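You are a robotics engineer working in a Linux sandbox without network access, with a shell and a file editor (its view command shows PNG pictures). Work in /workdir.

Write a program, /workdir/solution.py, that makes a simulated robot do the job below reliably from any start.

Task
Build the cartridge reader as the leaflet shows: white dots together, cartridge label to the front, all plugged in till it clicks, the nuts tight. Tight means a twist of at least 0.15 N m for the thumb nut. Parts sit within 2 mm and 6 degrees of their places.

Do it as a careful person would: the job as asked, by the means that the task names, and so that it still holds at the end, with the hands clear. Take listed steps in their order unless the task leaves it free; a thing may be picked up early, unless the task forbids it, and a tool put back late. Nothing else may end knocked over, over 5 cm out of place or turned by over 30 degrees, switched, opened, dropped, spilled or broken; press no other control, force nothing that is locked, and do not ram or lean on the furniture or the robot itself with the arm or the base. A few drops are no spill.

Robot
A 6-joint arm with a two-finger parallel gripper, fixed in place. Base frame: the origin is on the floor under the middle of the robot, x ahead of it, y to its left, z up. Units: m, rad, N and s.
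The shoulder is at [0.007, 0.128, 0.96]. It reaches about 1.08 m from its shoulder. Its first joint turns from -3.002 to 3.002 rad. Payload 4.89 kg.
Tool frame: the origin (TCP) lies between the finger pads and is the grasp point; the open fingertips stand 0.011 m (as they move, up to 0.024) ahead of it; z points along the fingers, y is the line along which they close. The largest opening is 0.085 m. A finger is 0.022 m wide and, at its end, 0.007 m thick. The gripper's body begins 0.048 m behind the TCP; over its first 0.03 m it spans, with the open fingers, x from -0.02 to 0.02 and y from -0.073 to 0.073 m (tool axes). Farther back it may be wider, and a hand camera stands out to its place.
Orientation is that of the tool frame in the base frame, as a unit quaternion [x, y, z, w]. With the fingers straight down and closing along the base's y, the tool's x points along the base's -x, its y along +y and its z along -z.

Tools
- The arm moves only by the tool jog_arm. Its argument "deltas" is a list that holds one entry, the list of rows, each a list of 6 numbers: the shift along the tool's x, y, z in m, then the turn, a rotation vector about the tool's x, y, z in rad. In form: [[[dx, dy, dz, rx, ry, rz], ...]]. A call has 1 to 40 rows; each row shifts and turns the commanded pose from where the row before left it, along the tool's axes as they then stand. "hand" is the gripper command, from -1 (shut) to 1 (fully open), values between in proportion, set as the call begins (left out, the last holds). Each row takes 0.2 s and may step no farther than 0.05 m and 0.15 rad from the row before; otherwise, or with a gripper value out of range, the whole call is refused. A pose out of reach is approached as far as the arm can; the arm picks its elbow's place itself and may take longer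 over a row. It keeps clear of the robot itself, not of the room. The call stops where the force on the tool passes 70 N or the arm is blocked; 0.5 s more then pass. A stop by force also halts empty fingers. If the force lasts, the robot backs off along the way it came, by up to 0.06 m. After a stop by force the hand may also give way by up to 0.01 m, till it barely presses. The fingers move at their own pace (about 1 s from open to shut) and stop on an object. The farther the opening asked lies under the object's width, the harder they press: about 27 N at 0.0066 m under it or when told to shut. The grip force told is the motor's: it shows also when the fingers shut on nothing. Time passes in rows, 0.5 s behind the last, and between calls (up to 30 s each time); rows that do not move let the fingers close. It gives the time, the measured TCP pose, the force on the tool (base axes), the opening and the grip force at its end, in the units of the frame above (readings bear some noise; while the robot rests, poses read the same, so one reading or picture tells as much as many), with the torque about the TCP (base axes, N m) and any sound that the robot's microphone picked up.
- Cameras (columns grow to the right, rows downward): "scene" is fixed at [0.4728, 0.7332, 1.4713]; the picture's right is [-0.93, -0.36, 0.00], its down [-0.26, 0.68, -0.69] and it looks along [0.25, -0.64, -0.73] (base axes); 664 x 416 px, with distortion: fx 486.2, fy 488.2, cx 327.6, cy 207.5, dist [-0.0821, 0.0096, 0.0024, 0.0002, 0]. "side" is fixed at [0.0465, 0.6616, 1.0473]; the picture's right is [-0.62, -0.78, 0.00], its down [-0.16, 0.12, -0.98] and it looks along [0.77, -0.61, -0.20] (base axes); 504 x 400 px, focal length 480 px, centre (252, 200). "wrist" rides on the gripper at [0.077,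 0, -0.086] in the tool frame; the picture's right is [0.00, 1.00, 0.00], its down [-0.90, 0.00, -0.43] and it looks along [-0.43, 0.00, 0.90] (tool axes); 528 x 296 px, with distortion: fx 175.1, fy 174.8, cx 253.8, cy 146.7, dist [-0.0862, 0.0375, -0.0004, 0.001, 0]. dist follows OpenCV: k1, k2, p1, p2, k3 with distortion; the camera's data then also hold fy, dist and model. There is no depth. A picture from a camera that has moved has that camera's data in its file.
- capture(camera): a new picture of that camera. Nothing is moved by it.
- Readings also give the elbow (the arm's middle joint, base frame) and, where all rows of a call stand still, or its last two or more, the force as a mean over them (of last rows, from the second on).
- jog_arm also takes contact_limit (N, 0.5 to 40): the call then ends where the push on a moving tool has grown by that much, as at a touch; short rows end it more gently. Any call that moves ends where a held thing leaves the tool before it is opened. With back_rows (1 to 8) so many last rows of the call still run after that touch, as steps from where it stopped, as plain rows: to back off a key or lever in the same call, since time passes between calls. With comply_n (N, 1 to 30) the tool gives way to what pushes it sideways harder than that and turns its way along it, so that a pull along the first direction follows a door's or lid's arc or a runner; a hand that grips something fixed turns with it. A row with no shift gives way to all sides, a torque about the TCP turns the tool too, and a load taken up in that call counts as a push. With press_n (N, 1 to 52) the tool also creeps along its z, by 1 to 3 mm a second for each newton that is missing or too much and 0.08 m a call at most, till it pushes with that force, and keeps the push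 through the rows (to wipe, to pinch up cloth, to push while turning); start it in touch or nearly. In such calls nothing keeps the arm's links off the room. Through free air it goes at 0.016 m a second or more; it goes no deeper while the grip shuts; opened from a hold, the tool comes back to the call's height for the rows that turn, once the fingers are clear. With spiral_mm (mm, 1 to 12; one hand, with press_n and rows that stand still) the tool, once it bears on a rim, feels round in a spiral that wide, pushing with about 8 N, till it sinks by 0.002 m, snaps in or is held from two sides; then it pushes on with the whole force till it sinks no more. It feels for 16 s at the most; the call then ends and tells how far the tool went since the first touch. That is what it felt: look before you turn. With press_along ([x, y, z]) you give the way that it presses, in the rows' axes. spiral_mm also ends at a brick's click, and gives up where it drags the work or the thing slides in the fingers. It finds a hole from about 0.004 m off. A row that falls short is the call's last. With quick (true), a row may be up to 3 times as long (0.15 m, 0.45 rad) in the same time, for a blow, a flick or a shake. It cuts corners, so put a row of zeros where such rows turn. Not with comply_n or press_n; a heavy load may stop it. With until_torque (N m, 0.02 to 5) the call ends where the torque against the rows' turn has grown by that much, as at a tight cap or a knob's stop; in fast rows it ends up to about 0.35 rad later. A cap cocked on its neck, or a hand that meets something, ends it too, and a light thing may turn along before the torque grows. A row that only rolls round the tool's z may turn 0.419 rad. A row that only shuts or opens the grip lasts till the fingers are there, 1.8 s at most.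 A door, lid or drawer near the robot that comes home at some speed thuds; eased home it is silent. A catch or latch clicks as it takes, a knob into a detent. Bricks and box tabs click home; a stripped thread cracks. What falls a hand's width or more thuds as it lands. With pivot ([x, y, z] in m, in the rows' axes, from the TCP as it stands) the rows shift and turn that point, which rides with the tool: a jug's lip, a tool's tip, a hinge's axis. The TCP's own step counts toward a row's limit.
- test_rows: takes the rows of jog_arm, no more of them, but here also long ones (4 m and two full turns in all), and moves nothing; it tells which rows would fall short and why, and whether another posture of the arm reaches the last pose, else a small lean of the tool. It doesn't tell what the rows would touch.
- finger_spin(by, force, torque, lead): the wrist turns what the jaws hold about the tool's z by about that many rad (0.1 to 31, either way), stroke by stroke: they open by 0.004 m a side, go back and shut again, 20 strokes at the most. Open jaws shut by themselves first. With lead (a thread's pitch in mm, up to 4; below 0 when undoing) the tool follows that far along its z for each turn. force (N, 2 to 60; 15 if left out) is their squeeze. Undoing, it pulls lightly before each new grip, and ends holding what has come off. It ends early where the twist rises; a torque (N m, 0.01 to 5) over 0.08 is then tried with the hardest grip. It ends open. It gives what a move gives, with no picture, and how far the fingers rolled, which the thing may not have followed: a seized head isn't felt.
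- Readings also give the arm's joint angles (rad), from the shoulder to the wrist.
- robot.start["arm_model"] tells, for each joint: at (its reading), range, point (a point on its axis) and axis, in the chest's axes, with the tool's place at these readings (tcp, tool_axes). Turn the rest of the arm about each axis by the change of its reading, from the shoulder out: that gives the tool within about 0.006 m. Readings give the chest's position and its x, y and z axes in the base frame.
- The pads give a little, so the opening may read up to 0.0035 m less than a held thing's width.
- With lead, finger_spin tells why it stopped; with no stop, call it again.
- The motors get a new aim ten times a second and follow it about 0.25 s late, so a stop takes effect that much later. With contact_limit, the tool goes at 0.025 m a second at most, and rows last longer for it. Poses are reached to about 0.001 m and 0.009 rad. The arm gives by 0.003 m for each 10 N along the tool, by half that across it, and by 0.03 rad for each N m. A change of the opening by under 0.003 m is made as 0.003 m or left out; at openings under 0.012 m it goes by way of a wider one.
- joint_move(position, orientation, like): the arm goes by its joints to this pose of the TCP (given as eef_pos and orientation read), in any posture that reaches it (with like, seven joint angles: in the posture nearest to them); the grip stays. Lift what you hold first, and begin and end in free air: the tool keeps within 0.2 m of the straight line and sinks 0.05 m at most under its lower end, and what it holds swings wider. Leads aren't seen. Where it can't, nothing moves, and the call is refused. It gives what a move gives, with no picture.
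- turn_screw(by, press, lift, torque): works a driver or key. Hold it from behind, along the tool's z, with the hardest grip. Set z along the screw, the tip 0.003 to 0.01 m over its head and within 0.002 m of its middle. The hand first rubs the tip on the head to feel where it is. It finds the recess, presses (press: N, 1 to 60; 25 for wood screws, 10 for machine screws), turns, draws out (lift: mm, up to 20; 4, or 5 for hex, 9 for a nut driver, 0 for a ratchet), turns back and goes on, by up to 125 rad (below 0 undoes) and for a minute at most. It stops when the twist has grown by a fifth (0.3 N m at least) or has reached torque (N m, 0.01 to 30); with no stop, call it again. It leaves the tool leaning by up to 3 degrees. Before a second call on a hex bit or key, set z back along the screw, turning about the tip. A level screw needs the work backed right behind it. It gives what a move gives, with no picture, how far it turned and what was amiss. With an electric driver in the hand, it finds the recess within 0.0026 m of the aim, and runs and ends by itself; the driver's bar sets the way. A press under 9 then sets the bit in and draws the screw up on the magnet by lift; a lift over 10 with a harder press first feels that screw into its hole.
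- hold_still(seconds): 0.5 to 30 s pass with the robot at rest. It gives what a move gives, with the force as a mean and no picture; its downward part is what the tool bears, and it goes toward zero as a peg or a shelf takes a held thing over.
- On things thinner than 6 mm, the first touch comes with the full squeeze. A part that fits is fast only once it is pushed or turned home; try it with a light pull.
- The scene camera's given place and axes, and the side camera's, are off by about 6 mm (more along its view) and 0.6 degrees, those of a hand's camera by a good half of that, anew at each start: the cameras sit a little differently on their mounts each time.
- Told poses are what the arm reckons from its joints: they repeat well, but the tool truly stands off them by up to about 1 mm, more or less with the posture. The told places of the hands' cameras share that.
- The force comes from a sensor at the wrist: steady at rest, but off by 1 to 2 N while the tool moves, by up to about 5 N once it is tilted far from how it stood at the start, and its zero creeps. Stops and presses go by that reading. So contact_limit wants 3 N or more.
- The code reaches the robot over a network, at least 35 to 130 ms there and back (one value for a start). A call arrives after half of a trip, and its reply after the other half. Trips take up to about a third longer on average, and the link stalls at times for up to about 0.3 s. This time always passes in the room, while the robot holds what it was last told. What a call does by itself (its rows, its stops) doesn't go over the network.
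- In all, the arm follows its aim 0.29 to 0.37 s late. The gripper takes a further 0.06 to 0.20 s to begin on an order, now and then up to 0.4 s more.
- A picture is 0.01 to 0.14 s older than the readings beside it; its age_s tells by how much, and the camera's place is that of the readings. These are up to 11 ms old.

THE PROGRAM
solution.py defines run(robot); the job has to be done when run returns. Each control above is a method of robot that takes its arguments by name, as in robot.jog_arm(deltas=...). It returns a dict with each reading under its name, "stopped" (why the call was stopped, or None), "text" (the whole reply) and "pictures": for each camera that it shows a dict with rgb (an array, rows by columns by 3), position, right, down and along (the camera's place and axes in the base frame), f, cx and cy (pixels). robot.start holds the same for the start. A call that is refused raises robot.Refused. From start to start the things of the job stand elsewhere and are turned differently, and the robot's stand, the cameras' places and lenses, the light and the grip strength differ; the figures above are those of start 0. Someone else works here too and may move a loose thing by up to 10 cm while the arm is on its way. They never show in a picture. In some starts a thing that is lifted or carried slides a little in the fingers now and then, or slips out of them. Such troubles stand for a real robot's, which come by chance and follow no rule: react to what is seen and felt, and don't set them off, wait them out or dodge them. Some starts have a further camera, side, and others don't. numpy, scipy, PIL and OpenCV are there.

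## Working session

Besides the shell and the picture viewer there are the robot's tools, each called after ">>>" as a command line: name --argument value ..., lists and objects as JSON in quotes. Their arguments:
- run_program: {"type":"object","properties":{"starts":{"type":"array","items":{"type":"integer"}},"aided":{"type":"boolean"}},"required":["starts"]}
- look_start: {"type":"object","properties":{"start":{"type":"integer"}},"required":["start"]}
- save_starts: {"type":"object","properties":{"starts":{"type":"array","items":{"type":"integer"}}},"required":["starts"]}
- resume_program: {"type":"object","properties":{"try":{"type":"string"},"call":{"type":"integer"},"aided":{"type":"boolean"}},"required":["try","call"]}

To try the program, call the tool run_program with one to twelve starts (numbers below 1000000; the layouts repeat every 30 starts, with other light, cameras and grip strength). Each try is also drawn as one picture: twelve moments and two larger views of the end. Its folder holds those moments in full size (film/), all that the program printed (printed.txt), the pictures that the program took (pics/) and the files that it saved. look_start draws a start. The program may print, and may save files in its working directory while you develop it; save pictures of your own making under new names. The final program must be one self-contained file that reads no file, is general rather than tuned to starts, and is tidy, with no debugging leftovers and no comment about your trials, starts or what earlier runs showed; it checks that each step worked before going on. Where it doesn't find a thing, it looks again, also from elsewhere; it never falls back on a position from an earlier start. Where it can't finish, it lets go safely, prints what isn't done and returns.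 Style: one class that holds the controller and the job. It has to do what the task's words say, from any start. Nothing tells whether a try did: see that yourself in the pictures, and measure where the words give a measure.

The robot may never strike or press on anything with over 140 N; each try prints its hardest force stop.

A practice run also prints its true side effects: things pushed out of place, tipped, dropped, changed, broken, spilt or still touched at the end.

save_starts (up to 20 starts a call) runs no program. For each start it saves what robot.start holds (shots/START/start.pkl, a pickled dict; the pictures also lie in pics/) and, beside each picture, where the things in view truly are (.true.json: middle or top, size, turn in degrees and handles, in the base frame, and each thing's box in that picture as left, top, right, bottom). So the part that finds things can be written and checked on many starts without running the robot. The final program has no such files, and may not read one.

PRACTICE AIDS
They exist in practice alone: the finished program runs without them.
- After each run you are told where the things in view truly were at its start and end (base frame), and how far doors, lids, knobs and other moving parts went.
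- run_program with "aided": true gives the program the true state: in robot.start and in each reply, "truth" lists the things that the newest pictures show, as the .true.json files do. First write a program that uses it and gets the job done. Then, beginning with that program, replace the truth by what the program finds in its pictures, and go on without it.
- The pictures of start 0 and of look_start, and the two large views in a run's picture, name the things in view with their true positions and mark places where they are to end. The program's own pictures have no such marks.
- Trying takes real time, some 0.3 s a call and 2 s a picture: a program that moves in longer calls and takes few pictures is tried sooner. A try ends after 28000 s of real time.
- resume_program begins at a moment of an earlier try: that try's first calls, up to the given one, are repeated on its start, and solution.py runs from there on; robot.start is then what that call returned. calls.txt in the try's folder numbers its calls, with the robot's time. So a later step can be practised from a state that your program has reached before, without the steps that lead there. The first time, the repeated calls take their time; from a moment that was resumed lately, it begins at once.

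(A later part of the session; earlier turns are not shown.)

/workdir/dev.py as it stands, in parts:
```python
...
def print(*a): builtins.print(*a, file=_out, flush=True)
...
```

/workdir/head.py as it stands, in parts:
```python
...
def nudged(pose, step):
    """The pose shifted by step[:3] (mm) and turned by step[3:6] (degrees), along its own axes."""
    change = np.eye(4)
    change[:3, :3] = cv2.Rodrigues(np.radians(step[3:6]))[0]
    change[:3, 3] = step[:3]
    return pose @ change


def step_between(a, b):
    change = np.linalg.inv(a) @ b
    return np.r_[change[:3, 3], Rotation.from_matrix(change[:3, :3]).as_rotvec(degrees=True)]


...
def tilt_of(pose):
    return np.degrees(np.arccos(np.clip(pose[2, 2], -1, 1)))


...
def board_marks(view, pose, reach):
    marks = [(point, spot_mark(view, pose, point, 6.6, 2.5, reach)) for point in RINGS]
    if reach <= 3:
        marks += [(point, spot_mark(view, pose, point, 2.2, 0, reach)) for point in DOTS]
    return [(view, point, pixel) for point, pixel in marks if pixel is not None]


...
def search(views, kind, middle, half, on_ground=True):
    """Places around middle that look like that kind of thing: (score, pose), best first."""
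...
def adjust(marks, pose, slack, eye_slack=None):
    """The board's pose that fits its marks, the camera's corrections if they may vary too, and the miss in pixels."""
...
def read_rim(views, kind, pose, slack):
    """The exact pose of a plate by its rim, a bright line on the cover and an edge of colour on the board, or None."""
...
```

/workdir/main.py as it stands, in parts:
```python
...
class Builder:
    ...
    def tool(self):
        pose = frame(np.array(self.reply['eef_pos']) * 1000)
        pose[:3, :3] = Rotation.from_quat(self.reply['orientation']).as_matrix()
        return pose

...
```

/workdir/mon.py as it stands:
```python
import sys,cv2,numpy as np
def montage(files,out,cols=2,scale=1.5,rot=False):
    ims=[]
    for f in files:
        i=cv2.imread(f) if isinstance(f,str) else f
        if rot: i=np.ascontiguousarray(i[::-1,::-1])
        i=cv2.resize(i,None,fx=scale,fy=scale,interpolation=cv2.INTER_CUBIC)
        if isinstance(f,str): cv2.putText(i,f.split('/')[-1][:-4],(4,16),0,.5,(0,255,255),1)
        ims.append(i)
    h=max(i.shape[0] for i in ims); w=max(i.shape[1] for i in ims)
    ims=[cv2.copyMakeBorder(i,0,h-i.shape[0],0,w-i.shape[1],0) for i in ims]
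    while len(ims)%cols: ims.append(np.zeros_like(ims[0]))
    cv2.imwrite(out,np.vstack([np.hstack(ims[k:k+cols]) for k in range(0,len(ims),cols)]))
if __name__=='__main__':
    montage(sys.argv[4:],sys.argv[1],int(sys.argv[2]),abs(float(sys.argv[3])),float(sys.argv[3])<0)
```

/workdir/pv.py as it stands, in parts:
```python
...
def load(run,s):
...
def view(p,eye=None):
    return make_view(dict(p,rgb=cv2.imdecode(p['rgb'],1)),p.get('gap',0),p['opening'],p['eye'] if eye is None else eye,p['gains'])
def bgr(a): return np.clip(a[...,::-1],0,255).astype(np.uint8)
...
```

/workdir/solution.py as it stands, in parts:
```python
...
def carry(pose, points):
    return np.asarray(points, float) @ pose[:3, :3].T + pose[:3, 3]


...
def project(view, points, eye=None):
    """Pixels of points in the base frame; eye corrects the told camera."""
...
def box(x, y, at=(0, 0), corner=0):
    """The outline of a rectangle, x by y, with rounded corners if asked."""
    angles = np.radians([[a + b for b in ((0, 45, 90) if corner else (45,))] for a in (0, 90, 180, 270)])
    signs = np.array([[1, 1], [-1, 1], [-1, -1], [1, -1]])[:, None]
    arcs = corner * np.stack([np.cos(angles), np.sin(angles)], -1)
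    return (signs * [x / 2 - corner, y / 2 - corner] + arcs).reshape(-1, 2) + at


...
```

```bash
cd /workdir && sed -n 390,760p job.py; cat dev.py
```

```text
            self.struck_off.append((kind, frame(place)))

    def rests(self, kind, pose):
        """The ways in which a part on pins may rest on the known things around a pose."""
        across, along = PINS[kind]
        feet = np.array([(x, y, 0 if abs(x) == across else 3.5)
                         for x in np.linspace(-across, across, 7) for y in np.linspace(-along, along, 21)])
        level, poses = frame(pose[:3, 3], yaw_of(pose)), []
        for shift in ((0, 0, 0), (3.5, 0, 0), (-3.5, 0, 0), (0, 3.5, 0), (0, -3.5, 0)):
            ground = self.relief(carry(level, feet + shift)) - feet[:, 2]
            height, *slopes = linprog([1, 0, 0], -np.c_[np.ones(len(feet)), feet[:, :2]], -ground, bounds=(None, None)).x
            pitch, roll = np.degrees(np.arctan(slopes)) * [-1, 1]
            rest = frame([*pose[:2, 3], height], yaw_of(pose), pitch, roll)
            if all(np.abs(step_between(other, rest)).max() > 2 for other in poses):
                poses.append(rest)
        return poses

    def measure(self, kind, pose):
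        """The exact pose of a part that the latest views show near a pose, or None."""
        if kind == 'board':
            return self.read_board(self.views, pose)
        if kind == 'cover':
            return read_cover(self.views, pose, np.full(6, 5))
        solids, turn = MODELS[kind], 0 if kind in ROUND else 6
        pose = frame([*pose[:2, 3], self.relief(pose[:3, 3], 100)], yaw_of(pose))
        patches = patches_of(self.views, solids, pose)

        def best(starts, slack):
            return min((fit(patches, solids, start, slack) for start in starts), key=lambda result: result.misfit).pose

        if kind in PINS:
            starts = [shifted(rest, -8 * rest[:3, 2] * [1, 1, 0]) for rest in self.rests(kind, pose)]
            return best(starts, (3, 3, .2, 0, 0, turn))
        starts = [pose]
        if kind == 'spacer':
            starts += [pose @ frame(UP * 9, yaw, 25) @ frame(UP * -9) for yaw in range(0, 360, 90)]
            starts += [pose @ frame(UP * 6.5, yaw, 90) @ frame(UP * -5) for yaw in range(0, 180, 45)]
        elif pose[2, 3] > self.mat[2, 3] + 1:
            starts += [pose @ frame(UP * rise) for rise in (4, 8, 12)]
        free = best(starts, (3, 3, 3, 15, 15, turn))
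        self.note('free', kind, free)
        if tilt_of(free) > 7:
            return free
        top = UP * solids[-1][1]
        return best([frame(carry(free, top) - top, yaw_of(free))], (3, 3, 1, 0, 0, turn))

    def spot(self, kind, seat):
        """The pose of a part that the latest views show at its seat or just over it, or None."""
        if kind in PLATES:
            return self.measure(kind, seat)
        if kind in PINS:
            poses = [read_dot(self.views, kind, shifted(seat, UP * rise), (5, 5, 5, 0, 0, 0)) for rise in (0, 4)]
            return next((pose for pose in poses if pose is not None), None)
        score, pose = max((pair for rise in (0, 5) for pair in search(self.views, kind, seat[:3, 3] + UP * rise, (8, 8), False)),
                          key=lambda pair: pair[0], default=(0, seat))
        self.note('score', kind, round(score, 2))
        if score < KINDS[kind].score * (.95 if kind == 'spacer' else .7):
            return None
        solids = [MODELS[kind][0], (disc(4), 9.8, 45)] if kind == 'spacer' else MODELS[kind]
        start = frame(pose[:3, 3], yaw_of(seat))
        return fit(patches_of(self.views, solids, start), solids, start, (3, 3, 3, 0, 0, 0)).pose

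    def inspect(self, kind, place):
        """Looks at the work and follows the base. Tells the part's pose if it is at its place or just over it."""
        self.look_around(self.base[:3, 3], 112)
        self.track_base(self.done)
        pose = self.spot(kind, self.base @ frame(place))
        if pose is None:
            return None
        if kind in ('spacer', *PLATES):
            self.track_base([*self.done, (kind, place)])
        off = step_between(self.base @ frame(place), pose)
        self.note('sits', kind, pose, off[[0, 1, 2, 5]].round(1))
        return pose if np.hypot(*off[:2]) < 2.5 and abs(off[5]) < 6 else None

    def note(self, *what):
        pass

    # Handling

    def choose_grip(self, kind, part):
        """The grip for which the fingers have most room: the part's pose, the tool's, and whether it is a square one."""
        width = KINDS[kind].width
        points, bare = room_map(self.views, frame(part[:3, 3]), 50, 'ground')
        own = np.abs(carry(np.linalg.inv(part), points)[..., :2]) < np.abs(corners(MODELS[kind][0])[:, :2]).max(0) + 5
        clutter = points[(cv2.morphologyEx(bare, cv2.MORPH_CLOSE, np.ones((3, 3), np.uint8)) == 0) & ~own.all(-1)]
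        options, tip = [], tip_ahead(width)
        for pose, square in grips(kind, part, yaw_of(self.mat)):
            for offset, lean in product((0, 4, -4, 8, -8), (0, 14, -14) if kind in PINS else (0,)):
                tool = within_reach(square @ frame((offset, 0, tip), 0, lean) @ frame(UP * -tip), tip)
                sweep = finger_sweep(tool, width, width + 10)
                rise = max(0, (self.relief(sweep) + 1.2 - sweep[:, 2]).max())
                if kind in PLATES:
                    rise = max(0, KINDS[kind].tips[2] - carry(np.linalg.inv(part), sweep)[:, 2].min())
                low = sweep[sweep[:, 2] < sweep[:, 2].min() + 10]
                gap = np.linalg.norm(low[:, None, :2] - clutter[:, :2], axis=-1).min(initial=6)
                bumped = sum(apart(tool, bump) < 3 and abs(wrap(2 * (yaw_of(tool) - yaw_of(bump)))) < 50 for bump in self.bumps)
                plain = np.allclose(tool, square) and rise < 1.5
                cost = 1.5 * rise + 2 * (not plain) + (abs(offset) + abs(lean)) / 10 - gap / 2 + 4 * bumped + abs(twist(tool)) / 100
                options.append((cost, pose, shifted(tool, UP * rise), plain))
        return min(options, key=lambda option: option[0])[1:]

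    def still_there(self, kind, part):
        view = self.look()
        if kind == 'board':
            return len(board_marks(view, part, 3)) >= 2
        found = search([view], kind, carry(part, UP * 5) - UP * 5, (5, 5), False)
        self.note('still', kind, round(found[0][0], 2) if found else 0)
        return bool(found) and found[0][0] > KINDS[kind].score / 2

    def grasp(self, kind, part):
        """Closes the fingers on a part that has just been measured. Tells whether the grip is a square one."""
        width = KINDS[kind].width
        part, goal, square = self.choose_grip(kind, part)
        clear = max(self.base[2, 3] + 94 - goal[2, 3], 30)
        self.travel(nudged(goal, [0, 0, -clear, 0, 0, 0]), width + 10)
        self.lost = part[:3, 3]
        if not self.still_there(kind, part) and not any(apart(goal, bump) < 3 for bump in self.bumps):
            self.bumps.append(goal)
            raise Setback("it isn't where it was")
        if self.feel(goal) > 3:
            self.bumps.append(goal)
            self.move(nudged(self.aim, [0, 0, -20, 0, 0, 0]))
            raise Setback('the fingers met something')
        planned = np.linalg.inv(goal) @ part
        reached = step_between(planned, np.linalg.inv(self.tool) @ part)
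        self.set_opening(0)
        self.note('gripped', kind, part, square, round(self.opening, 1), step_between(part @ grip_on(kind, 90), goal).round(0))
        self.held = SimpleNamespace(kind=kind, home=self.aim, pose=squared(nudged(planned, [0, *reached[1:3], 0, 0, 0]), kind))
        if abs(self.opening - width) > 3:
            self.bumps.append(goal)
            raise Setback('the grip missed it')
        self.lost = None
        if kind in PLATES:
            return True
        self.held.seen = self.see_hold()
        off = np.full(6, np.inf) if self.held.seen is None else step_between(self.held.pose, self.held.seen)
        self.note('first', kind, off[:2].round(1))
        if abs(off[0]) > .9 or abs(off[1]) > 2 or abs(self.opening - width) > 1.5:
            return False
        self.held.pose = nudged(self.held.pose, off * [0, .5, 0, 0, 0, 0])
        return square

    def see_hold(self):
        """The held part's pose in the tool's frame, as the hand camera sees it, or None."""
        kind, view = self.held.kind, self.look()
        pose = view.tool @ self.held.pose
        if kind == 'board':
            for reach in (12, 3, 2):
                marks = board_marks(view, pose, reach)
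                if len(marks) < 2:
                    return None
                pose = adjust(marks, pose, np.array([.5, 3, 2, 5, 1, 1]))[0]
        elif kind == 'cover':
            pose = read_cover([view], pose, np.array([.3, 3, 1, 3, 1, .5]))
        elif kind in PINS:
            pose = read_dot([view], kind, pose, (5, 5, 0, 0, 0, 0))
        else:
            pose = fit(patches_of([view], MODELS[kind], pose), MODELS[kind], pose, (0, 2, 0, 0, 0, 0)).pose
        return None if pose is None else np.linalg.inv(view.tool) @ pose

    def free_spot(self, near, front_only):
        """A place on the mat with room around it."""
        points, bare = room_map(self.views, frame([*near[:2], self.mat[2, 3]]), 180, 'mat')
        bare[np.abs(self.relief(points) - self.mat[2, 3]) > 1] = 0
        room = cv2.distanceTransform(np.pad(bare, 1), cv2.DIST_L2, 5)[1:-1, 1:-1] * 2
        worth = np.minimum(room, 36) - np.linalg.norm(points - near, axis=-1) / 25
        if front_only:
            worth -= np.maximum(carry(np.linalg.inv(self.mat), points)[..., 0] + 125, 0) / 2
        return points[np.unravel_index(worth.argmax(), worth.shape)]

    def put_down(self, goal):
        self.travel(shifted(goal, UP * 12))
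        self.feel(shifted(goal, UP * -.5), 4)
        self.note('set down', self.held.kind, goal @ self.held.pose)
        self.lost = (goal @ self.held.pose)[:3, 3]
        self.let_go()

    def relocate(self):
        """Stands the held part on a free, flat place on the mat."""
        kind, held = self.held.kind, self.held.pose
        lean = np.degrees(np.arctan2(held[0, 2], -held[2, 2]))
        steep = kind in ROUND and lean > 40
        spot = self.free_spot(self.tool[:3, 3], steep)
        if kind in ROUND:
            heading = swing(spot) + (150 if swing(spot) > 0 else -150) * steep
            goal = hand_pose(spot, heading, np.clip(lean, -15, 55 if steep else 15))
        else:
            goal = frame(spot, yaw_of(self.aim @ held)) @ np.linalg.inv(held)
        outline = carry(goal @ held, np.concatenate([corners(solid) for solid in MODELS[kind]] + [np.zeros((1, 3))]))
        lowest = np.r_[outline, finger_sweep(goal, self.opening, self.opening)][:, 2].min()
        self.put_down(shifted(goal, spot - [*(goal @ held)[:2, 3], lowest]))

    def fetch(self, kind):
        """Takes a part of that kind so that it sits square in the fingers."""
        for tries in range(6):
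            rough = self.locate(kind)
            self.standing.pop(kind, None)
            part = self.measure(kind, rough)
            if part is None:
                self.lost = rough[:3, 3]
                continue
            self.note('found', kind, part)
            if kind != 'cartridge':
                self.standing.update(('cartridge', pose) for pose in self.sightings(self.views, 'cartridge', part[:3, 3], (90, 90))[:1])
            square = self.grasp(kind, part)
            self.move(shifted(self.aim, UP * 15), 8)
            flat = all(tilt_of(pose) < 1 for pose in [part] + (self.rests(kind, part) if kind in PINS else []))
            if kind in (*PLATES, 'cartridge') or (square or tries > 2) and flat and part[2, 3] < self.mat[2, 3] + 3:
                return
            self.relocate()
        raise Setback("it couldn't be taken squarely")

    def seated(self, seat):
        """The tool's pose with the held part in its seat."""
        if self.held.kind in ROUND:
            seat = frame(seat[:3, 3], yaw_of(self.aim @ self.held.pose) - twist(self.aim) * (apart(self.aim, seat) > 10))
        return seat @ np.linalg.inv(self.held.pose)

    def bring(self, seat):
        """Holds the part just over its seat's mouth and looks how it sits in the fingers."""
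        kind, goal = self.held.kind, self.seated(seat)
        if kind in PLATES and apart(self.aim, goal) > 20:
            self.travel(frame(self.base[:3, 3] + UP * (75 + self.held.pose[2, 3])) @ shifted(self.aim, -self.aim[:3, 3]))
        self.travel(shifted(goal, UP * (KINDS[kind].depth + 9)))
        seen = self.see_hold()
        self.note('slide', kind, seen is not None and step_between(self.held.pose if kind in PLATES or self.held.seen is None else self.held.seen, seen).round(1))
        if kind in PLATES:
            self.held.pose = self.held.pose if seen is None else seen
        elif self.slides < 4 and self.held.seen is not None:
            if seen is None or np.abs(step_between(self.held.seen, seen)).max() > KINDS[kind].play:
                self.slides += 1
                self.put_down(self.held.home)
                raise Setback('it slid in the fingers')

    def height_over(self, goal):
        return self.tool[2, 3] - goal[2, 3]

    def slide_on(self, goal):
        """Lowers the held part over its stud or studs. Tells whether it is down, or for a nut, down to the thread."""
        kind = self.held.kind
        down = 6.5 if kind == 'nut' else 3
        for force in (8, 11, 14, 17):
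            self.feel(shifted(goal, UP * -1), 4)
            self.note('touch', kind, self.height_over(goal))
            if self.height_over(goal) > down:
                self.press(force)
                self.note('plain', kind, step_between(goal, self.tool).round(1))
            if self.height_over(goal) > KINDS[kind].depth - 3.5:
                self.press(8, spiral_mm=4 if kind in ROUND else 3)
                self.note('spiral', kind, step_between(goal, self.tool).round(1))
            if self.height_over(goal) <= down:
                return True
            if self.height_over(goal) > KINDS[kind].depth - 3.5 and force > 8:
                break
            goal = shifted(self.aim, UP * -self.height_over(goal))
        return False

    def plug_in(self, goal):
        """Tries the held part around its seat with light pushes. Tells whether it went in."""
        kind, hover = self.held.kind, KINDS[self.held.kind].depth + 4
        for across, along in PROBES:
            aim = goal @ frame((along, across, 0))
            self.settle(shifted(aim, UP * hover))
            self.feel(aim, 4)
            touch = self.height_over(goal)
            self.note('touch', kind, step_between(goal, self.tool).round(1))
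            self.press(13)
            self.note('pressed', kind, step_between(goal, self.tool).round(1))
            if self.height_over(goal) < max(2.4, min(touch, 9) - 1.5):
                return True
            hover = self.height_over(goal) + 4
            self.move(shifted(self.aim, UP * 4))
        return False

    def insert(self, seat):
        """Puts the held part into its seat, or back where it came from."""
        kind = KINDS[self.held.kind]
        self.bring(seat)
        goal = self.seated(seat)
        self.settle(shifted(goal, UP * (kind.depth + 4)))
        if not (self.plug_in if kind.push else self.slide_on)(goal):
            self.move(shifted(self.aim, UP * (kind.depth + 9 - self.height_over(goal))), 5)
            self.put_down(self.held.home)
            raise Setback("it wouldn't go into its place")

    def clicked(self):
        return self.told.rfind('snap') > self.told.rfind('pop')

    def push_home(self):
        for more in (0, 6, 12):
            if not self.clicked():
                self.press(KINDS[self.held.kind].push + more)

    def tighten(self):
        self.held = None
        for _ in range(6):
            if 'rose to the torque' not in self.told:
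                self.call('finger_spin', by=31, lead=.8, torque=.22)
        self.move(shifted(self.aim, UP * 35), 12)

    # The job

    def install(self, kind, place):
        """Puts a part of that kind in its place, makes it fast and checks it."""
        resting, pushes, self.lost, self.bumps, self.slides = None, 0, None, [], 0
        for _ in range(10):
            self.told = ''
            try:
                if resting is None:
                    self.fetch(kind)
                    self.insert(self.base @ frame(place))
                else:
                    self.grasp(kind, resting)
                    if not KINDS[kind].push:
                        self.slide_on(self.seated(self.base @ frame(place)))
                if kind == 'nut':
                    self.tighten()
                elif KINDS[kind].push:
                    self.push_home()
                    pushes += 1
            except Setback as setback:
                print(f'Another try at the {kind}: {setback}.')
            self.let_go()
            resting = self.inspect(kind, place)
            if self.accept(kind, np.inf if resting is None else self.standing_off(kind, place, resting), pushes):
                self.done.append((kind, place))
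                self.note('done', kind, self.base @ frame(place))
                return
            if self.lost is None:
                self.lost = carry(self.base, place)
        raise Unfinished(f"the {kind} couldn't be put in its place")

    def standing_off(self, kind, place, pose):
        """How far a part stands over its seat."""
        return abs(pose[2, 3] - self.base[2, 3] - place[2]) + max(tilt_of(pose) - .5, 0) * 2 * (kind in PLATES)

    def accept(self, kind, height, pushes):
        """Whether a part is home, by what was heard and felt and by its height over its seat."""
        if KINDS[kind].push:
            return self.clicked() or pushes > 2 and height < 1.2
        if kind == 'nut':
            return 'rose to the torque' in self.told and height < 1.2
        return height < 2

    def prepare(self):
        self.find_base()
        self.survey()
        self.calibrate()
        self.measure_base()
        self.list_standing()

    def build(self):
        try:
            self.prepare()
            for kind, place in STEPS:
                self.install(kind, place)
        except Unfinished as trouble:
            print(f'Stopped: {trouble}. Not in place:', ', '.join(kind for kind, _ in STEPS[len(self.done):]))
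        self.move(shifted(self.aim, UP * 80))


def run(robot):
    Builder(robot).build()


import builtins, pickle, time as _time, traceback
_out = open('out.txt', 'w')
def print(*a): builtins.print(*a, file=_out, flush=True)
NAMES = dict(spacer='spacer', board='board', chip='chip', display='display', controller='controller', cover='cover', nut='nut', knob='knob', cartridge='cartridge')
HALF = dict(spacer=5, board=26.6, chip=4, display=6, controller=6.3, cover=17, nut=6, knob=7.5, cartridge=29)
PLAIN = ('mean force', 'time', 'eef_pos', 'orientation', 'ft_force', 'wrist_torque', 'width', 'grip_force', 'joint angles', 'elbow', 'chest position', 'chest axes', "joints allow a turn about the tool's z of")
class Dev(Builder):
    truth = None; calls = 0; shots = 0
    def call(self, control, **a):
        self.calls += 1
        try: return super().call(control, **a)
        finally:
            r = self.reply
            x = [t[:70] for t in r['text'].split('\n') if t.split(':')[0] not in PLAIN]
            if x or 'press_n' in a: print('    %.0f #%d' % (r['time'], self.calls), control[:6], {k: v for k, v in a.items() if k not in ('deltas', 'press_along', 'like', 'position', 'orientation')}, self.tool[:3, 3].round(1), r['ft_force'], r['wrist_torque'], 'w%.1f' % self.opening, x)
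    def look(self):
        self.calls += 1
        o = self.robot.capture(camera='wrist'); p = o['pictures']['wrist']; self.truth = o.get('truth')
        self.gaps.append(np.array(p['position']) * 1000 - (self.tool @ MOUNT)[:3, 3]); gap = np.mean(self.gaps, 0)
        with open('log.pkl', 'ab') as f:
            pickle.dump(dict(p, gap=gap, mat=self.mat, rgb=cv2.imencode('.png', p['rgb'])[1], tool=self.tool, opening=self.opening, eye=self.eye.copy(), gains=self.gains, truth=self.truth, call=self.calls, time=self.reply['time'], held=self.held and (self.held.kind, self.held.pose), base=self.base, done=list(self.done)), f)
        self.shots += 1
        return make_view(p, gap, self.opening, self.eye, self.gains)
    def note(self, tag, kind, *what):
        text = []
        for w in what:
            if isinstance(w, np.ndarray) and w.shape == (4, 4):
                m = carry(w, [-40 * (kind == 'cover'), 0, HALF[kind]])
                text.append('%s yaw %.1f tilt %.1f' % (m.round(1), yaw_of(w), tilt_of(w)))
                T = [t for t in self.truth or [] if NAMES[kind] in t['name']]
                if T:
                    t = min(T, key=lambda t: np.linalg.norm(np.array(t['centre']) * 1000 - m))
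                    text.append('| err %s yaw %.0f true tilt %s' % ((m - np.array(t['centre']) * 1000).round(1), 0 if kind in ROUND else wrap(yaw_of(w) - t['yaw'] - 90), t['tilt']))
            else: text.append(np.round(w, 1) if isinstance(w, float) else w)
        print('%.0f p%d' % (self.reply['time'], self.shots - 1), tag, kind, *text)
    def survey(self):
        print('%.0f p%d survey' % (self.reply['time'], self.shots)); super().survey()
    def accept(self, kind, height, pushes):
        ok = super().accept(kind, height, pushes) or SKIP_SPIN and kind == 'nut' and height < 7
        T = [t for t in self.truth or [] if NAMES[kind] in t['name']]
        if not ok:
            print('   NOT ACCEPTED', round(height, 1), [(carry(np.linalg.inv(self.base), np.array(t['centre']) * 1000).round(0), t['yaw'], t['tilt']) for t in T])
        return ok
    def tighten(self):
        if not SKIP_SPIN: return super().tighten()
    def build(self):
        np.set_printoptions(suppress=True, linewidth=200)
        first = 0
        if RESUME:
            state = pickle.load(open('/workdir/runs/%s/state%d.pkl' % RESUME, 'rb')); first = RESUME[1]
            self.__dict__.update(state); self.overview = [make_view(*a[:3], self.eye, self.gains) for a in self.overview]
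        try:
            for k, step in enumerate([self.prepare] + [lambda a=a: self.install(*a) for a in STEPS]):
                if k < first: continue
                if k > LAST: break
                state = {a: b for a, b in self.__dict__.items() if a not in ('robot', 'views', 'reply', 'overview')}
                state['overview'] = [(dict(rgb=np.uint8(np.round(v.rgb / self.gains)), right=v.told[:3, 0], down=v.told[:3, 1], along=v.told[:3, 2], position=v.told[:3, 3] / 1000, f=v.focal[0], fy=v.focal[1], cx=v.centre[0], cy=v.centre[1], dist=v.dist), 0, v.opening) for v in self.overview]
                pickle.dump(state, open('state%d.pkl' % k, 'wb'))
                print('== step', k, 'after call', self.calls, 'time %.0f cpu %.0f' % (self.reply['time'], _time.process_time()))
                step()
                if k == 0: print('eye', self.eye.round(2), 'base', self.base[:3, 3].round(1), 'yaw %.2f' % yaw_of(self.base), list(self.standing))
            print('FINISHED')
        except Unfinished as trouble: print(f'Not finished: {trouble}.')
        except Exception: print(traceback.format_exc())
        self.held = None
        self.move(shifted(self.aim, UP * 80))
def run(robot): Dev(robot).build()
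```

```bash
cd /workdir && cat t26.py t23.py pv.py sum.sh sh.sh plug.py; ls runs | tail -40
```

```text
from pv import *
import re,glob
np.set_printoptions(suppress=True,precision=1,linewidth=200)
for f in sorted(glob.glob('runs/02[34]_*/out.txt')):
    run,s=re.search(r'(\d+)_start(\d+)',f).groups(); L=None
    T=open(f).read()
    for m in re.finditer(r'p(\d+) slide (board|cover) (.*)\n',T):
        if m[2]!=sys.argv[1]: continue
        L=L or load(run,s); i=int(m[1]); v=view(L[i]); pose=v.tool@L[i]['held'][1]
        r=read_rim([v],m[2],pose,np.array([1,3,4,4,4,1.]))
        out='None' if r is None else step_between(pose,r)
        if r is not None and m[2]=='board':
            marks=board_marks(v,r,3)
            out=str(out)+' marks '+str([ (np.linalg.norm(project(v,carry(r,p))-px)).round(1).item() for _,p,px in marks])
        print(run,s,m[3],'->',out)
from pv import *
import sys
np.set_printoptions(suppress=True,precision=1,linewidth=200)
def builder(L,i,n=4):
    b=Builder.__new__(Builder); b.base=L[i]['base']; b.mat=L[i]['mat']; b.done=L[i]['done']; b.standing={}
    b.views=[view(p) for p in L[i-n+1:i+1]]; return b
def show(x): return [(p[:3,3].round(0),round(yaw_of(p))) for p in x]
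if __name__=='__main__':
  for s,idx in ((3,(100,104,108)),(8,(83,87,91))):
    L=load('023',s)
    for i in idx:
        b=builder(L,i); at=L[i]['tool'][:3,3]
        print(s,i,at,'strays',show(b.strays('chip')),'sight',show(b.sightings(b.views,'chip',at,(120,120))),[round(sc,2) for sc,p in search(b.views,'chip',np.r_[b.base[:2,3],b.base[2,3]+21.5],(75,95),False)])
  L=load('023',7); b=builder(L,30); ov=[view(p,L[30]['eye']) for p in L[2:8]]
  print([(round(sc,2),p[:3,3].round(),yaw_of(p),[round(tube_contrast(ov,p@frame(yaw=t))) for t in(0,180)]) for sc,p in search(ov,'cover',b.base[:3,3],(220,460))])
  L=load('023',6)
  for i0 in (2,166,172,189):
    b=builder(L,170); ov=[view(p,L[30]['eye']) for p in L[i0:i0+6]]
    print([(round(sc,2),p[:2,3].round()) for sc,p in search(ov,'nut',b.base[:3,3],(220,460))])
  print([(t['centre']) for t in L[177]['truth']+L[176]['truth']+L[174]['truth'] if 'nut' in t['name']])
import pickle,sys,cv2,numpy as np
from mon import montage
from main import *
def load(run,s):
    L=[]
    with open(f'runs/{run}_start{s}/log.pkl','rb') as f:
        while True:
            try: L.append(pickle.load(f))
            except EOFError: break
    if int(run)<=21:
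        d=np.mean([np.array(p['position'])*1000-carry(p['tool'],[76.8,0,-86]) for p in L],0)
        for p in L: p['position']=np.array(p['position'])-d/1000
        for p in L:
            if p['base'] is not None: p['base']=shifted(p['base'],-d)
    return L
def view(p,eye=None):
    return make_view(dict(p,rgb=cv2.imdecode(p['rgb'],1)),p.get('gap',0),p['opening'],p['eye'] if eye is None else eye,p['gains'])
def bgr(a): return np.clip(a[...,::-1],0,255).astype(np.uint8)
def crop(p,at=None,r=60,k=3):
    v=view(p); c=project(v,carry(v.tool,[0,0,24]) if at is None else at)
    return cv2.resize(cv2.getRectSubPix(bgr(v.rgb),(2*r,2*r),tuple(map(float,c))),None,fx=k,fy=k,interpolation=cv2.INTER_CUBIC)[::-1,::-1].copy()
def label(im,t): cv2.putText(im,str(t),(4,16),0,.55,(0,255,255),2); return im
if __name__=='__main__':
    L=load(sys.argv[1],sys.argv[2]); r=int(sys.argv[3]); idx=[int(a) for a in sys.argv[4:]]
    ims=[label(crop(L[i],r=r,k=360/2/r) if r else bgr(view(L[i]).rgb)[::-1,::-1].copy(),i) for i in idx]
    montage(ims,'v/a.png',4 if r else 3,1)
#!/bin/bash
for d in $(ls -d runs/$1_start* | sort -t t -k3 -n); do echo "== ${d#*start}: down $(grep -c 'set down' $d/out.txt) surv $(grep -c survey $d/out.txt) spir $(grep -c ' spiral ' $d/out.txt) $(grep -E 'Another try|NOT ACC|FINISHED|Not fin|Traceback|pop' $d/out.txt | sed -E 's/Another try at the //; s/ *NOT ACCEPTED ([^ ]*).*/NA \1/; s/.*pop.*/POP/' | cut -c1-60 | tr '\n' '|')"; done
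#!/bin/bash
# compact log view: sh.sh run start [from] [to]
sed -e "s/stopped in row [0-9]*: the force on the tool changed by as much as was aske/TOUCH/; s/stopped in row [0-9]*: it sank and bears again, or is held from two sides; /SANK/; s/the tool went since the first touch/went/; s/jog_ar //; s/'contact_limit'/lim/; s/'press_n'/P/; s/'spiral_mm'/sp/; s/  */ /g" runs/$1_start$2/out.txt | cut -c1-230 | sed -n "${3:-1},${4:-\$}p"
import re,sys,glob
run=sys.argv[1]; kinds=sys.argv[2].split(',')
for f in sorted(glob.glob(f'runs/{run}_start*/out.txt'),key=lambda f:int(re.search(r'start(\d+)',f)[1])):
    s=re.search(r'start(\d+)',f)[1]; cur=None; out=''
    for l in open(f):
        m=re.match(r'\d+ p\d+ (touch|pressed|sits|first|slide) (\w+) (.*)',l)
        if m:
            cur=m[2]
            if cur not in kinds: continue
            if 'False' in m[3]: out+=' %s-'%m[1]; continue
            v=[float(x) for x in re.findall(r'-?[\d.]+(?:e-?\d+)?|inf',m[3].split('[')[-1])]
            if m[1]=='first': out+='\n%s %s f(%.1f,%.1f)'%(s,cur[:4],*v[:2])
            if m[1]=='touch': out+=' |T(%.1f,%.1f)%.1f'%(v[0],v[1],-v[2])
            if m[1]=='pressed': out+=' p%.1f'%-v[2]
            if m[1]=='sits': out+=' => %.1f'%v[2]
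        m=re.search(r"'press_n': (\d+)\} \[.*?\] \[(.*?)\] \[(.*?)\] w[\d.]+ (.*)",l)
        if m and cur in kinds:
            F=eval(m[2]);T=eval(m[3])
            out+=' %s[%.0f,%.0f]%s'%(m[1],F[0],F[1],'S' if 'snap' in m[4] else '')
        if 'pop' in l: out+=' POP'
    print(out.strip())
020_start6
020_start7
021_start0
021_start1
021_start14
021_start17
021_start2
021_start23
021_start3
021_start5
021_start6
021_start7
021_start8
021_start9
022_start0
022_start3
023_start0
023_start14
023_start17
023_start2
023_start23
023_start26
023_start3
023_start5
023_start6
023_start7
023_start8
023_start9
024_start1
024_start10
024_start11
024_start12
024_start13
024_start15
024_start16
024_start17
024_start18
024_start19
024_start20
024_start4
```

```bash
cd /workdir && export OPENBLAS_NUM_THREADS=1 && cat head.py job.py > main.py && cat > t27.py <<'E'
from pv import *
import re,glob
np.set_printoptions(suppress=True,precision=1,linewidth=220)
for f in sorted(glob.glob('runs/02[34]_*/out.txt')):
    run,s=re.search(r'(\d+)_start(\d+)',f).groups(); L=None
    T=open(f).read()
    for m in re.finditer(r'p(\d+) slide (board|cover) (.*)\n',T):
        if m[2]!=sys.argv[1]: continue
        L=L or load(run,s); i=int(m[1]); v=view(L[i]); pose=v.tool@L[i]['held'][1]
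        r=read_rim([v],m[2],pose,np.array([1,3,4,4,4,1.]))
        out='None' if r is None else str(step_between(pose,r))
        if r is not None and m[2]=='board':
            marks=board_marks(v,r,3)
            if marks:
                q,_,miss=adjust(marks,r,np.array([.3,1,.5,1,.5,.5]))
                out+=' -> '+str(step_between(pose,q))+' n%d %.2f'%(len(marks),miss); r=q
        t=[t for t in L[i]['truth'] or [] if m[2] in t['name']]
        print(run,s,m[3],'->',out,'tilt %.1f'%tilt_of(r) if r is not None else '', t and t[0]['tilt'])
E
python t27.py board; python t27.py cover
```

```text
023 0 [ 0.3  0.3  0.4 -0.1 -0.4 -0.1] -> [ 0.1  0.2 -0.1 -0.5 -0.3  0.1] -> [ 0.3  0.3  0.3 -0.1 -0.4 -0.1] n6 0.10 tilt 0.5 0
023 14 [-0.  -0.1  0.4 -0.2  0.   0.1] -> [-0.5 -0.2  0.7 -0.3 -1.5  0.1] -> [-0.  -0.1  0.4 -0.2 -0.1  0.1] n6 0.09 tilt 0.2 0
023 23 [-0.3 -0.  -0.5 -0.1 -0.6  0.2] -> [-0.1 -0.1 -0.   0.1 -1.  -0.1] -> [-0.2 -0.1 -0.2 -0.2 -1.2  0.1] n3 0.03 tilt 1.0 0
023 26 [-0.3  0.3 -0.6 -0.1 -0.2  0. ] -> [ 0.1  0.3 -1.3  0.2  1.1 -0.1] -> [-0.4  0.2 -1.2  0.3  1.  -0.1] n2 0.05 tilt 1.0 0
023 3 [-0.3  0.3  0.1  0.2  1.5  0.1] -> [-0.3  0.1  0.  -0.1  1.2  0.2] -> [-0.3  0.3  0.1  0.3  1.4  0.1] n6 0.10 tilt 1.3 2
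023 5 [-0.5 -0.  -1.1  0.5  1.5  0.3] -> [ 0.2 -0.2 -0.4  0.5  0.5 -0. ] -> [-0.4 -0.  -0.7  0.4  0.6  0.3] n3 0.09 tilt 0.7 0
023 6 [-0.3  0.3 -0.5 -0.4 -0.8  0.1] -> [-0.4  0.4  0.1 -0.  -1.2  0. ] -> [-0.3  0.3 -0.2 -0.4 -1.3  0. ] n3 0.03 tilt 1.3 0
023 7 [ 0.1  0.2  0.6 -0.2 -0.3 -0. ] -> [ 0.5  0.2  0.3  0.2  0.5 -0.3] -> [ 0.2  0.2  0.3 -0.1  0.4 -0. ] n3 0.05 tilt 0.5 0
023 8 False -> [ 1.7  0.2 -2.9  0.5  4.8 -0.4] -> [-0.5  0.5 -2.6  1.6  4.5 -0.2] n2 0.08 tilt 4.7 0
023 9 [-0.5  0.8 -1.4  0.4  2.3  0.3] -> [ 0.6  0.5 -0.8  0.4  1.4 -0.2] -> [-0.4  0.7 -1.   0.3  1.5  0.2] n3 0.10 tilt 1.9 0
024 1 [ 0.2  0.   0.7 -0.2 -1.2  0.1] -> [ 0.2  0.2 -0.6  0.2  0.7 -0.1] -> [ 0.2  0.  -0.2  0.2  0.5  0.1] n3 0.14 tilt 0.6 0
024 10 [ 0.   0.1 -0.2 -0.1  0.  -0. ] -> [ 0.2 -0.  -0.2 -0.5 -0.3  0.1] -> [ 0.1  0.1 -0.2 -0.1 -0.  -0. ] n6 0.10 tilt 0.1 0
024 11 [-0.1 -0.6  0.1 -0.1 -1.1  0.2] -> [ 0.  -0.4  0.3  0.4 -0.8 -0. ] -> [-0.1 -0.6  0.1 -0.  -1.1  0.2] n3 0.07 tilt 0.9 0
024 12 [ 0.2 -0.1 -0.5  4.1 -0.2 -0.3] -> [-0.  -0.5 -5.7  0.8 -0.3 -0.4] -> [ 0.  -0.5 -5.4  0.4 -0.4 -0.2] n3 0.14 tilt 0.5 1
024 12 [ 0.  -0.4  0.3 -0.2 -0.9 -0.1] -> [ 0.2 -0.4 -1.4  0.3  1.1 -0.5] -> [-0.  -0.4 -0.7  0.2  1.  -0.1] n3 0.14 tilt 1.2 0
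024 13 False -> [-0.1  0.1 -0.2  0.2  0.1 -0.1] -> [-0.2 -0.1 -0.1  0.3  0.1 -0.1] n2 0.02 tilt 0.3 0
024 15 [-0.2  0.4  0.1  0.  -0.1 -0.2] -> [ 0.2  0.4  0.1  0.1 -0.2 -0.5] -> [-0.2  0.4  0.1 -0.  -0.2 -0.2] n3 0.02 tilt 0.2 0
024 16 [-0.3  0.1  0.1  0.1  0.3 -0. ] -> [-0.1  0.   0.2  0.1 -0.3 -0.3] -> [-0.2  0.1  0.3  0.  -0.2 -0. ] n3 0.04 tilt 0.1 0
024 17 [-1.5 -1.7 -2.2 -7.1  0.3  0.2] -> [-1.3 -0.1  3.2  0.1  5.8 -0. ] -> [-1.5  0.   3.3 -0.   6.   0.4] n3 0.04 tilt 5.8 5
024 18 [-1.2 -0.2  1.5 -2.2  0.7 -0.1] -> [-1.4  0.1 -0.8 -1.5  5.3  0.1] -> [-1.5 -0.1 -0.6 -1.6  4.9  0.1] n3 0.11 tilt 5.1 5
024 18 False -> [-0.3  0.6 -4.9 -0.7  1.1  0.1] -> [-0.4  0.5 -4.8 -0.7  1.1  0.1] n2 0.01 tilt 1.3 1
024 18 [-0.   0.2 -0.1 -0.2 -0.5  0.2] -> [ 0.   0.2 -0.4  0.   0.1 -0. ] -> [-0.1  0.2 -0.3 -0.1  0.   0.2] n3 0.05 tilt 0.1 0
024 19 [-0.   0.   0.9 -0.  -0.7 -0. ] -> [ 0.2  0.  -0.3 -0.6  0.7  0.2] -> [-0.1  0.   0.8 -0.1 -0.5 -0. ] n6 0.12 tilt 0.5 0
024 20 [-0.3  0.2 -0.5 -0.1  0.3  0.3] -> [ 0.   0.  -0.9  0.1  0.8  0.1] -> [-0.3  0.2 -0.8 -0.1  0.8  0.3] n3 0.02 tilt 0.8 0
024 4 [ 0.1 -0.4  0.6 -0.4 -1.3 -0.4] -> [ 0.2 -0.1 -0.9 -0.2  0.9 -0.3] -> [ 0.  -0.3 -0.5 -0.1  0.7 -0.4] n3 0.19 tilt 0.6 0
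023 0 [-0.2 -0.5  0.1  0.1 -0.1 -0. ] -> [-0.4 -0.4 -1.7  0.2  1.1  0. ] tilt 0.9 0
023 14 [-0.4 -0.2 -0.1  0.2 -0.4  0. ] -> [-0.3 -0.2  0.4  0.2 -0.8 -0.1] tilt 0.9 0
023 23 [-0.5  0.1  0.5  0.1 -0.2 -0.1] -> [  7.9   3.   76.2  -0.7 -34.    1. ] tilt 34.3 0
023 26 [-0.   0.2 -0.1  0.2 -0.4 -0.2] -> [-0.3  0.7 -7.2  0.1  5.   0.1] tilt 5.0 0
023 3 [-0.4 -0.4  0.1  0.4 -0.  -0.1] -> [-0.4 -0.4 -0.4  0.3  0.4 -0.1] tilt 0.6 1
023 5 [-0.3  0.3  0.4 -0.1 -0.2  0.3] -> [-0.3  0.3  0.7 -0.2 -0.4  0.4] tilt 0.4 0
023 6 [-0.4  0.3  0.   0.2 -0.1 -0. ] -> [-0.4  0.3 -0.   0.1 -0.1  0. ] tilt 0.2 0
023 7 [-0.4  0.2 -0.2  0.2 -0.2 -0.1] -> [-0.4  0.2 -0.2  0.2 -0.2 -0.1] tilt 0.3 0
023 8 [-0.5  0.   0.2  0.4 -0.2 -0.1] -> [-0.9  0.3 -4.4  0.3  3.1  0.1] tilt 3.1 1
023 9 [-0.3 -0.8  0.1 -0.1 -0.2 -0.1] -> [-0.4 -0.8 -1.9 -0.1  1.2 -0.1] tilt 1.2 0
024 1 [ 0.   0.1  0.2 -0.3 -0.1  0. ] -> [ 0.1  0.3  1.8 -0.2 -1.2  0.1] tilt 1.4 0
024 10 [-0.2  0.2  0.4 -0.1 -0.4  0. ] -> [-0.1  0.1 -0.7  0.1  0.5 -0.1] tilt 0.4 1
024 11 [-0.1  0.4  0.   0.4  0.1  0. ] -> [-0.1  0.8  8.5  0.1 -5.7  0.4] tilt 5.6 0
024 12 [-0.2 -0.2 -0.1  0.3 -0.4 -0.1] -> [-0.2 -0.3  1.2  0.5 -1.5 -0.2] tilt 1.5 0
024 13 [ 0.1 -0.2 -0.3  0.4  0.2 -0. ] -> [ 0.1 -0.2 -0.3  0.3  0.2  0. ] tilt 0.4 0
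024 15 [-0.3 -0.3 -0.   0.3 -0.4 -0.2] -> [-0.3 -0.3 -0.2  0.3 -0.3 -0.2] tilt 0.4 0
024 16 [-0.2 -0.1 -0.1  0.3 -0.2 -0.3] -> [-0.3 -0.5  4.9  0.5 -3.7 -0.5] tilt 3.9 0
024 18 [-0.3 -0.3  0.1 -0.4 -0.4 -0.1] -> [-0.1  0.1 -7.7 -0.9  6.3  0.4] tilt 6.2 0
024 20 [-0.1  0.2 -0.1  0.3 -0.3  0.1] -> [-0.   0.4 -3.2  0.2  2.1  0.3] tilt 2.0 0
024 4 [-0.4  0.8  0.3  0.1 -0.1 -0.3] -> [-0.3  0.9  2.   0.  -1.2 -0.2] tilt 1.2 0
```

```bash
cd /workdir && export OPENBLAS_NUM_THREADS=1 && cat > t28.py <<'E'
from pv import *
import re,glob
np.set_printoptions(suppress=True,precision=1,linewidth=220)
for f in sorted(glob.glob('runs/02[34]_*/out.txt')):
    run,s=re.search(r'(\d+)_start(\d+)',f).groups(); L=None
    T=open(f).read()
    for m in re.finditer(r'p(\d+) slide (cover) (.*)\n',T):
        L=L or load(run,s); i=int(m[1]); v=view(L[i]); pose=v.tool@L[i]['held'][1]
        out=[]
        for sl in ([.3,3,3,3,.5,.5],[.3,3,3,3,.8,.5]):
          for dz in (0,6):
            r=read_rim([v],m[2],nudged(pose,[0,0,dz,0,0,0]),np.array(sl))
            out.append('None' if r is None else str(step_between(pose,r)[:5]))
        print(run,s,*out)
E
python t28.py
```

```text
023 0 [-0.4 -0.1 -6.2 -0.1  4.8] [-0.3 -0.6  0.2  0.2 -0.2] [-0.4 -0.1 -5.8 -0.2  4.5] [-0.3 -0.6  0.6  0.2 -0.5]
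023 14 [-0.4 -0.1 -0.6  0.2 -0.1] [-0.3 -0.2 -0.4  0.1 -0.2] [-0.4 -0.2 -0.4  0.1 -0.3] [-0.3 -0.2 -0.   0.1 -0.4]
023 23 [-0.4  0.1  1.3  0.  -0.7] [-0.4  0.2  0.8  0.  -0.4] [-0.3  0.5  9.3 -0.3 -6.1] [-0.3  0.2  2.6  0.1 -1.6]
023 26 [-0.3  0.7 -7.4  0.1  5.2] [-0.   0.2 -0.2  0.2 -0.2] [-0.2  0.7 -7.3  0.   5.2] [ 0.   0.2  0.7  0.3 -1. ]
023 3 [-0.4 -0.4  0.3  0.4 -0.1] [-0.4 -0.5  0.4  0.3 -0.2] [-0.4 -0.5  0.4  0.5 -0.2] [-0.3 -0.5  0.8  0.3 -0.4]
023 5 [-0.3  0.3  0.4 -0.2 -0.2] [-0.3  0.3  0.4 -0.1 -0.2] [-0.4  0.3  0.5 -0.2 -0.3] [-0.3  0.3  0.6 -0.2 -0.3]
023 6 [-0.4  0.3 -0.1  0.2 -0. ] [-0.4  0.3  0.  -0.  -0.1] [-0.4  0.3 -0.   0.2 -0. ] [-0.4  0.3  0.2 -0.1 -0.3]
023 7 [-0.4  0.3 -0.2  0.3 -0.2] [-0.4  0.2 -0.2  0.2 -0.2] [-0.4  0.2 -0.2  0.2 -0.2] [-0.4  0.2 -0.2  0.2 -0.2]
023 8 [-1.1  0.4 -7.4  0.3  5.5] [-0.5  0.   0.3  0.4 -0.3] [-1.1  0.4 -7.4  0.2  5.5] [-0.5 -0.   1.4  0.5 -1. ]
023 9 [-0.7 -0.4 -7.3 -0.1  5.3] [-0.4 -0.9  0.1 -0.  -0.3] [-0.7 -0.4 -7.3 -0.1  5.4] [-0.3 -0.9  0.6 -0.  -0.6]
024 1 [ 0.   0.1  0.1 -0.3 -0.1] [-0.   0.2  0.2 -0.3 -0.2] [ 0.   0.2  0.4 -0.2 -0.3] [ 0.   0.2  0.5 -0.3 -0.4]
024 10 [-0.2 -0.2 -5.3  0.5  4.1] [-0.2  0.2  0.7 -0.1 -0.6] [-0.2 -0.2 -4.9  0.5  3.8] [-0.2  0.5  3.2 -0.2 -2.4]
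024 11 [-0.1  0.4  0.2  0.3 -0.1] [-0.1  0.4  0.2  0.3 -0.1] [-0.1  0.4  0.5  0.3 -0.3] [-0.1  0.4  0.4  0.3 -0.3]
024 12 [-0.2 -0.2 -0.5  0.3 -0.1] [-0.1 -0.2 -0.4  0.3 -0.2] [-0.2 -0.2 -0.4  0.3 -0.2] [-0.1 -0.3 -0.1  0.3 -0.4]
024 13 [ 0.1 -0.2 -0.3  0.3  0.2] [ 0.1 -0.2 -0.3  0.4  0.2] [ 0.1 -0.2 -0.3  0.3  0.2] [ 0.1 -0.3 -0.3  0.3  0.3]
024 15 [-0.4 -0.3 -0.1  0.4 -0.4] [-0.4 -0.3 -0.1  0.4 -0.4] [-0.4 -0.3 -0.1  0.3 -0.3] [-0.4 -0.3 -0.   0.4 -0.4]
024 16 [-0.2 -0.1 -0.   0.3 -0.2] [-0.2 -0.1  0.2  0.3 -0.3] [-0.2 -0.1  0.4  0.3 -0.5] [-0.2 -0.2  0.7  0.3 -0.8]
024 18 [-0.1  0.1 -7.5 -0.8  6.2] [-0.3 -0.2 -0.  -0.3 -0.3] [-0.1  0.1 -7.5 -0.9  6.2] [-0.3 -0.2  0.5 -0.5 -0.7]
024 20 [-0.3  0.6 -7.2  0.4  5.1] [-0.1  0.3 -0.2  0.4 -0.2] [-0.3  0.6 -6.8  0.4  4.9] [-0.1  0.2  0.4  0.3 -0.7]
024 4 [-0.4  0.8  0.4  0.1 -0.1] [-0.4  0.8  0.5  0.1 -0.2] [-0.4  0.8  0.6  0.1 -0.3] [-0.4  0.8  1.1  0.1 -0.6]
```

```bash
cd /workdir && export OPENBLAS_NUM_THREADS=1 && sed -i 's/for sl in (.*):/for sl in ([.3,3,1,3,1,.5],):/; s/for dz in (0,6):/for dz in (0,3,6,10):/' t28.py && python t28.py
```

```text
023 0 [-0.4 -0.1 -6.1 -0.1  4.7] [-0.2 -0.7  2.4  0.2 -1.8] [-0.1 -0.9  5.1  0.3 -3.5] [ 0.1 -1.2  9.   0.5 -5.9]
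023 14 [-0.3 -0.2 -0.1  0.1 -0.4] [-0.1 -0.2  2.2  0.1 -2. ] [-0.  -0.4  5.1  0.2 -3.9] [ 0.3 -0.5  8.9  0.1 -6.1]
023 23 [-0.4  0.1  1.4 -0.  -0.8] [-0.4  0.2  3.3  0.  -2.1] [-0.3  0.3  5.8 -0.1 -3.8] [-0.4  0.4  9.6 -0.2 -6.4]
023 26 [-0.2  0.7 -7.4  0.1  5.3] [ 0.1  0.1  2.4  0.3 -2.2] [-0.1 -0.1  5.7  0.6 -4.5] [ 0.  -0.4 10.   0.7 -7.2]
023 3 [-0.4 -0.5  0.2  0.3 -0.1] [-0.3 -0.6  2.4  0.4 -1.6] [-0.1 -0.7  5.1  0.7 -3.5] [-0.  -0.9  9.2  0.8 -6.1]
023 5 [-0.3  0.3  0.4 -0.1 -0.1] [-0.3  0.3  0.5 -0.1 -0.2] [-0.3  0.3  0.5 -0.1 -0.3] [-0.4  0.9  9.3 -0.4 -6.2]
023 6 [-0.4  0.3 -0.   0.2 -0. ] [-0.3  0.4  2.2 -0.  -1.7] [-0.2  0.5  4.9 -0.1 -3.5] [ 0.   0.8  8.8 -0.3 -5.9]
023 7 [-0.4  0.2 -0.2  0.3 -0.2] [-0.4  0.2 -0.2  0.2 -0.2] [-0.4  0.2 -0.2  0.3 -0.2] [-0.6 -0.2  5.3  0.6 -4.2]
023 8 [-1.1  0.4 -7.5  0.2  5.5] [-0.5 -0.1  2.7  0.5 -1.9] [-0.3 -0.3  5.6  0.5 -3.8] [-0.3 -0.5  9.2  0.7 -6.2]
023 9 [-0.7 -0.5 -7.3 -0.1  5.3] [-0.4 -1.   2.9  0.1 -2.3] [-0.4 -1.3  5.3  0.3 -3.9] [-0.2 -1.5  9.2  0.4 -6.4]
024 1 [ 0.   0.2  0.2 -0.2 -0.1] [ 0.1  0.4  2.2 -0.3 -1.5] [ 0.2  0.6  4.9 -0.3 -3.2] [ 0.2  1.   9.  -0.6 -5.9]
024 10 [-0.2 -0.2 -5.3  0.4  4.1] [-0.1  0.4  3.2 -0.1 -2.3] [ 0.   0.7  5.8 -0.2 -4. ] [ 0.2  1.   9.4 -0.3 -6.2]
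024 11 [-0.1  0.4  0.3  0.3 -0.1] [-0.1  0.5  2.6  0.3 -1.8] [-0.1  0.6  5.   0.2 -3.4] [-0.1  0.8  9.1  0.2 -6.1]
024 12 [-0.2 -0.2 -0.1  0.3 -0.4] [-0.2 -0.3  2.   0.5 -2. ] [-0.3 -0.6  4.2  0.4 -3.5] [-0.4 -0.8  7.   0.6 -5.4]
024 13 [ 0.1 -0.2 -0.3  0.3  0.2] [ 0.1 -0.3 -0.3  0.3  0.3] [ 0.  -0.3 -0.4  0.3  0.3] [ 0.1 -0.8  9.4  0.7 -6.4]
024 15 [-0.4 -0.3 -0.1  0.4 -0.4] [-0.4 -0.3 -0.1  0.4 -0.4] [-0.3 -0.3 -0.   0.4 -0.4] [-0.4 -0.3 -0.1  0.4 -0.4]
024 16 [-0.2 -0.1  0.3  0.3 -0.5] [-0.3 -0.3  2.7  0.4 -2.2] [-0.3 -0.5  5.4  0.5 -4.1] [-0.2 -0.8  9.4  0.6 -6.6]
024 18 [-0.1  0.1 -7.6 -0.8  6.2] [-0.3 -0.3  2.3 -0.3 -2. ] [-0.3 -0.4  4.6 -0.2 -3.6] [-0.2 -0.5  8.6 -0.1 -6.2]
024 20 [-0.3  0.6 -7.   0.4  5. ] [-0.   0.2  2.5  0.6 -2.2] [-0.   0.   5.3  0.6 -4.1] [ 0.1 -0.1  9.5  0.8 -6.7]
024 4 [-0.4  0.8  0.3  0.1 -0.1] [-0.2  0.9  2.6 -0.  -1.6] [-0.1  1.   5.4 -0.1 -3.4] [ 0.1  1.3  9.6 -0.1 -6. ]
```

```bash
cd /workdir && grep -n -A28 "^def read_cover" solution.py; python - <<'E'
from pv import *
import re
ims=[]
for run,s in (('023',0),('023',26),('024',18),('024',13)):
    T=open(f'runs/{run}_start{s}/out.txt').read(); i=int(re.search(r'p(\d+) slide cover',T)[1]); L=load(run,s)
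    v=view(L[i]); pose=v.tool@L[i]['held'][1]
    im=cv2.resize(bgr(v.rgb),None,fx=1.5,fy=1.5,interpolation=cv2.INTER_CUBIC)
    o=box(125.5,171.5,(-40,0)); pts=np.concatenate([np.linspace(a,b,12) for a,b in zip(o,np.roll(o,1,0))])
    for p in project(v,carry(pose,np.c_[pts,np.full(len(pts),24.1)])): cv2.circle(im,tuple(int(a) for a in (p+.5)*1.5),1,(0,0,255),-1)
    ims.append(im)
montage(ims,'v/a.png',2,1)
E
```

```text
369:def read_cover(views, pose, slack):
370-    """The cover's exact pose by the bright rim of its clear plate, or None where that doesn't show."""
371-    outward = np.repeat([[1., 0, 0], [-1, 0, 0], [0, 1, 0], [0, -1, 0]], 12, 0)
372-    along = outward[:, [1, 0, 2]] * np.tile(np.linspace(-.8, .8, 12), 4)[:, None]
373-    rim = (outward + along) * [62.75, 85.75, 0] + [-40, 0, 24.1]
374-    for reach in (12, 4, 2):
375-        across = carry(pose, rim[:, None] + outward[:, None] * np.arange(-reach - 2, reach + 2.1, .25)[:, None])
376-        hits = []
377-        for view in views:
378-            pixels = project(view, across).astype(np.float32)
379-            red = cv2.remap(view.rgb[..., 0], pixels, None, cv2.INTER_CUBIC)
380-            ridge = red[:, 8:-8] - np.maximum(red[:, :-16], red[:, 16:])
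381-            seen = cv2.remap(view.free, pixels, None, cv2.INTER_NEAREST).all(1) & (ridge.max(1) > 15)
382-            hits += [(nudged(view.told, view.eye)[:3, 3], across[k, 8 + ridge[k].argmax()], rim[k], outward[k])
383-                     for k in np.flatnonzero(seen)]
384-        if len(hits) < 6 * len(views):
385-            return None
386-        cameras, points, rims, normals = np.swapaxes(hits, 0, 1)
387-
388-        def misses(x):
389-            start, end = carry(np.linalg.inv(nudged(pose, x * slack)), [cameras, points])
390-            met = start + (end - start) * ((rims - start) / (end - start))[:, 2:]
391-            return np.r_[((met - rims) * normals).sum(1), .3 * x]
392-
393-        best = least_squares(misses, np.zeros(6), loss='soft_l1', f_scale=.3)
394-        pose = nudged(pose, best.x * slack)
395-    return pose if (np.abs(best.fun[:-6]) < .6).sum() >= 14 * len(views) else None
396-
397-
```

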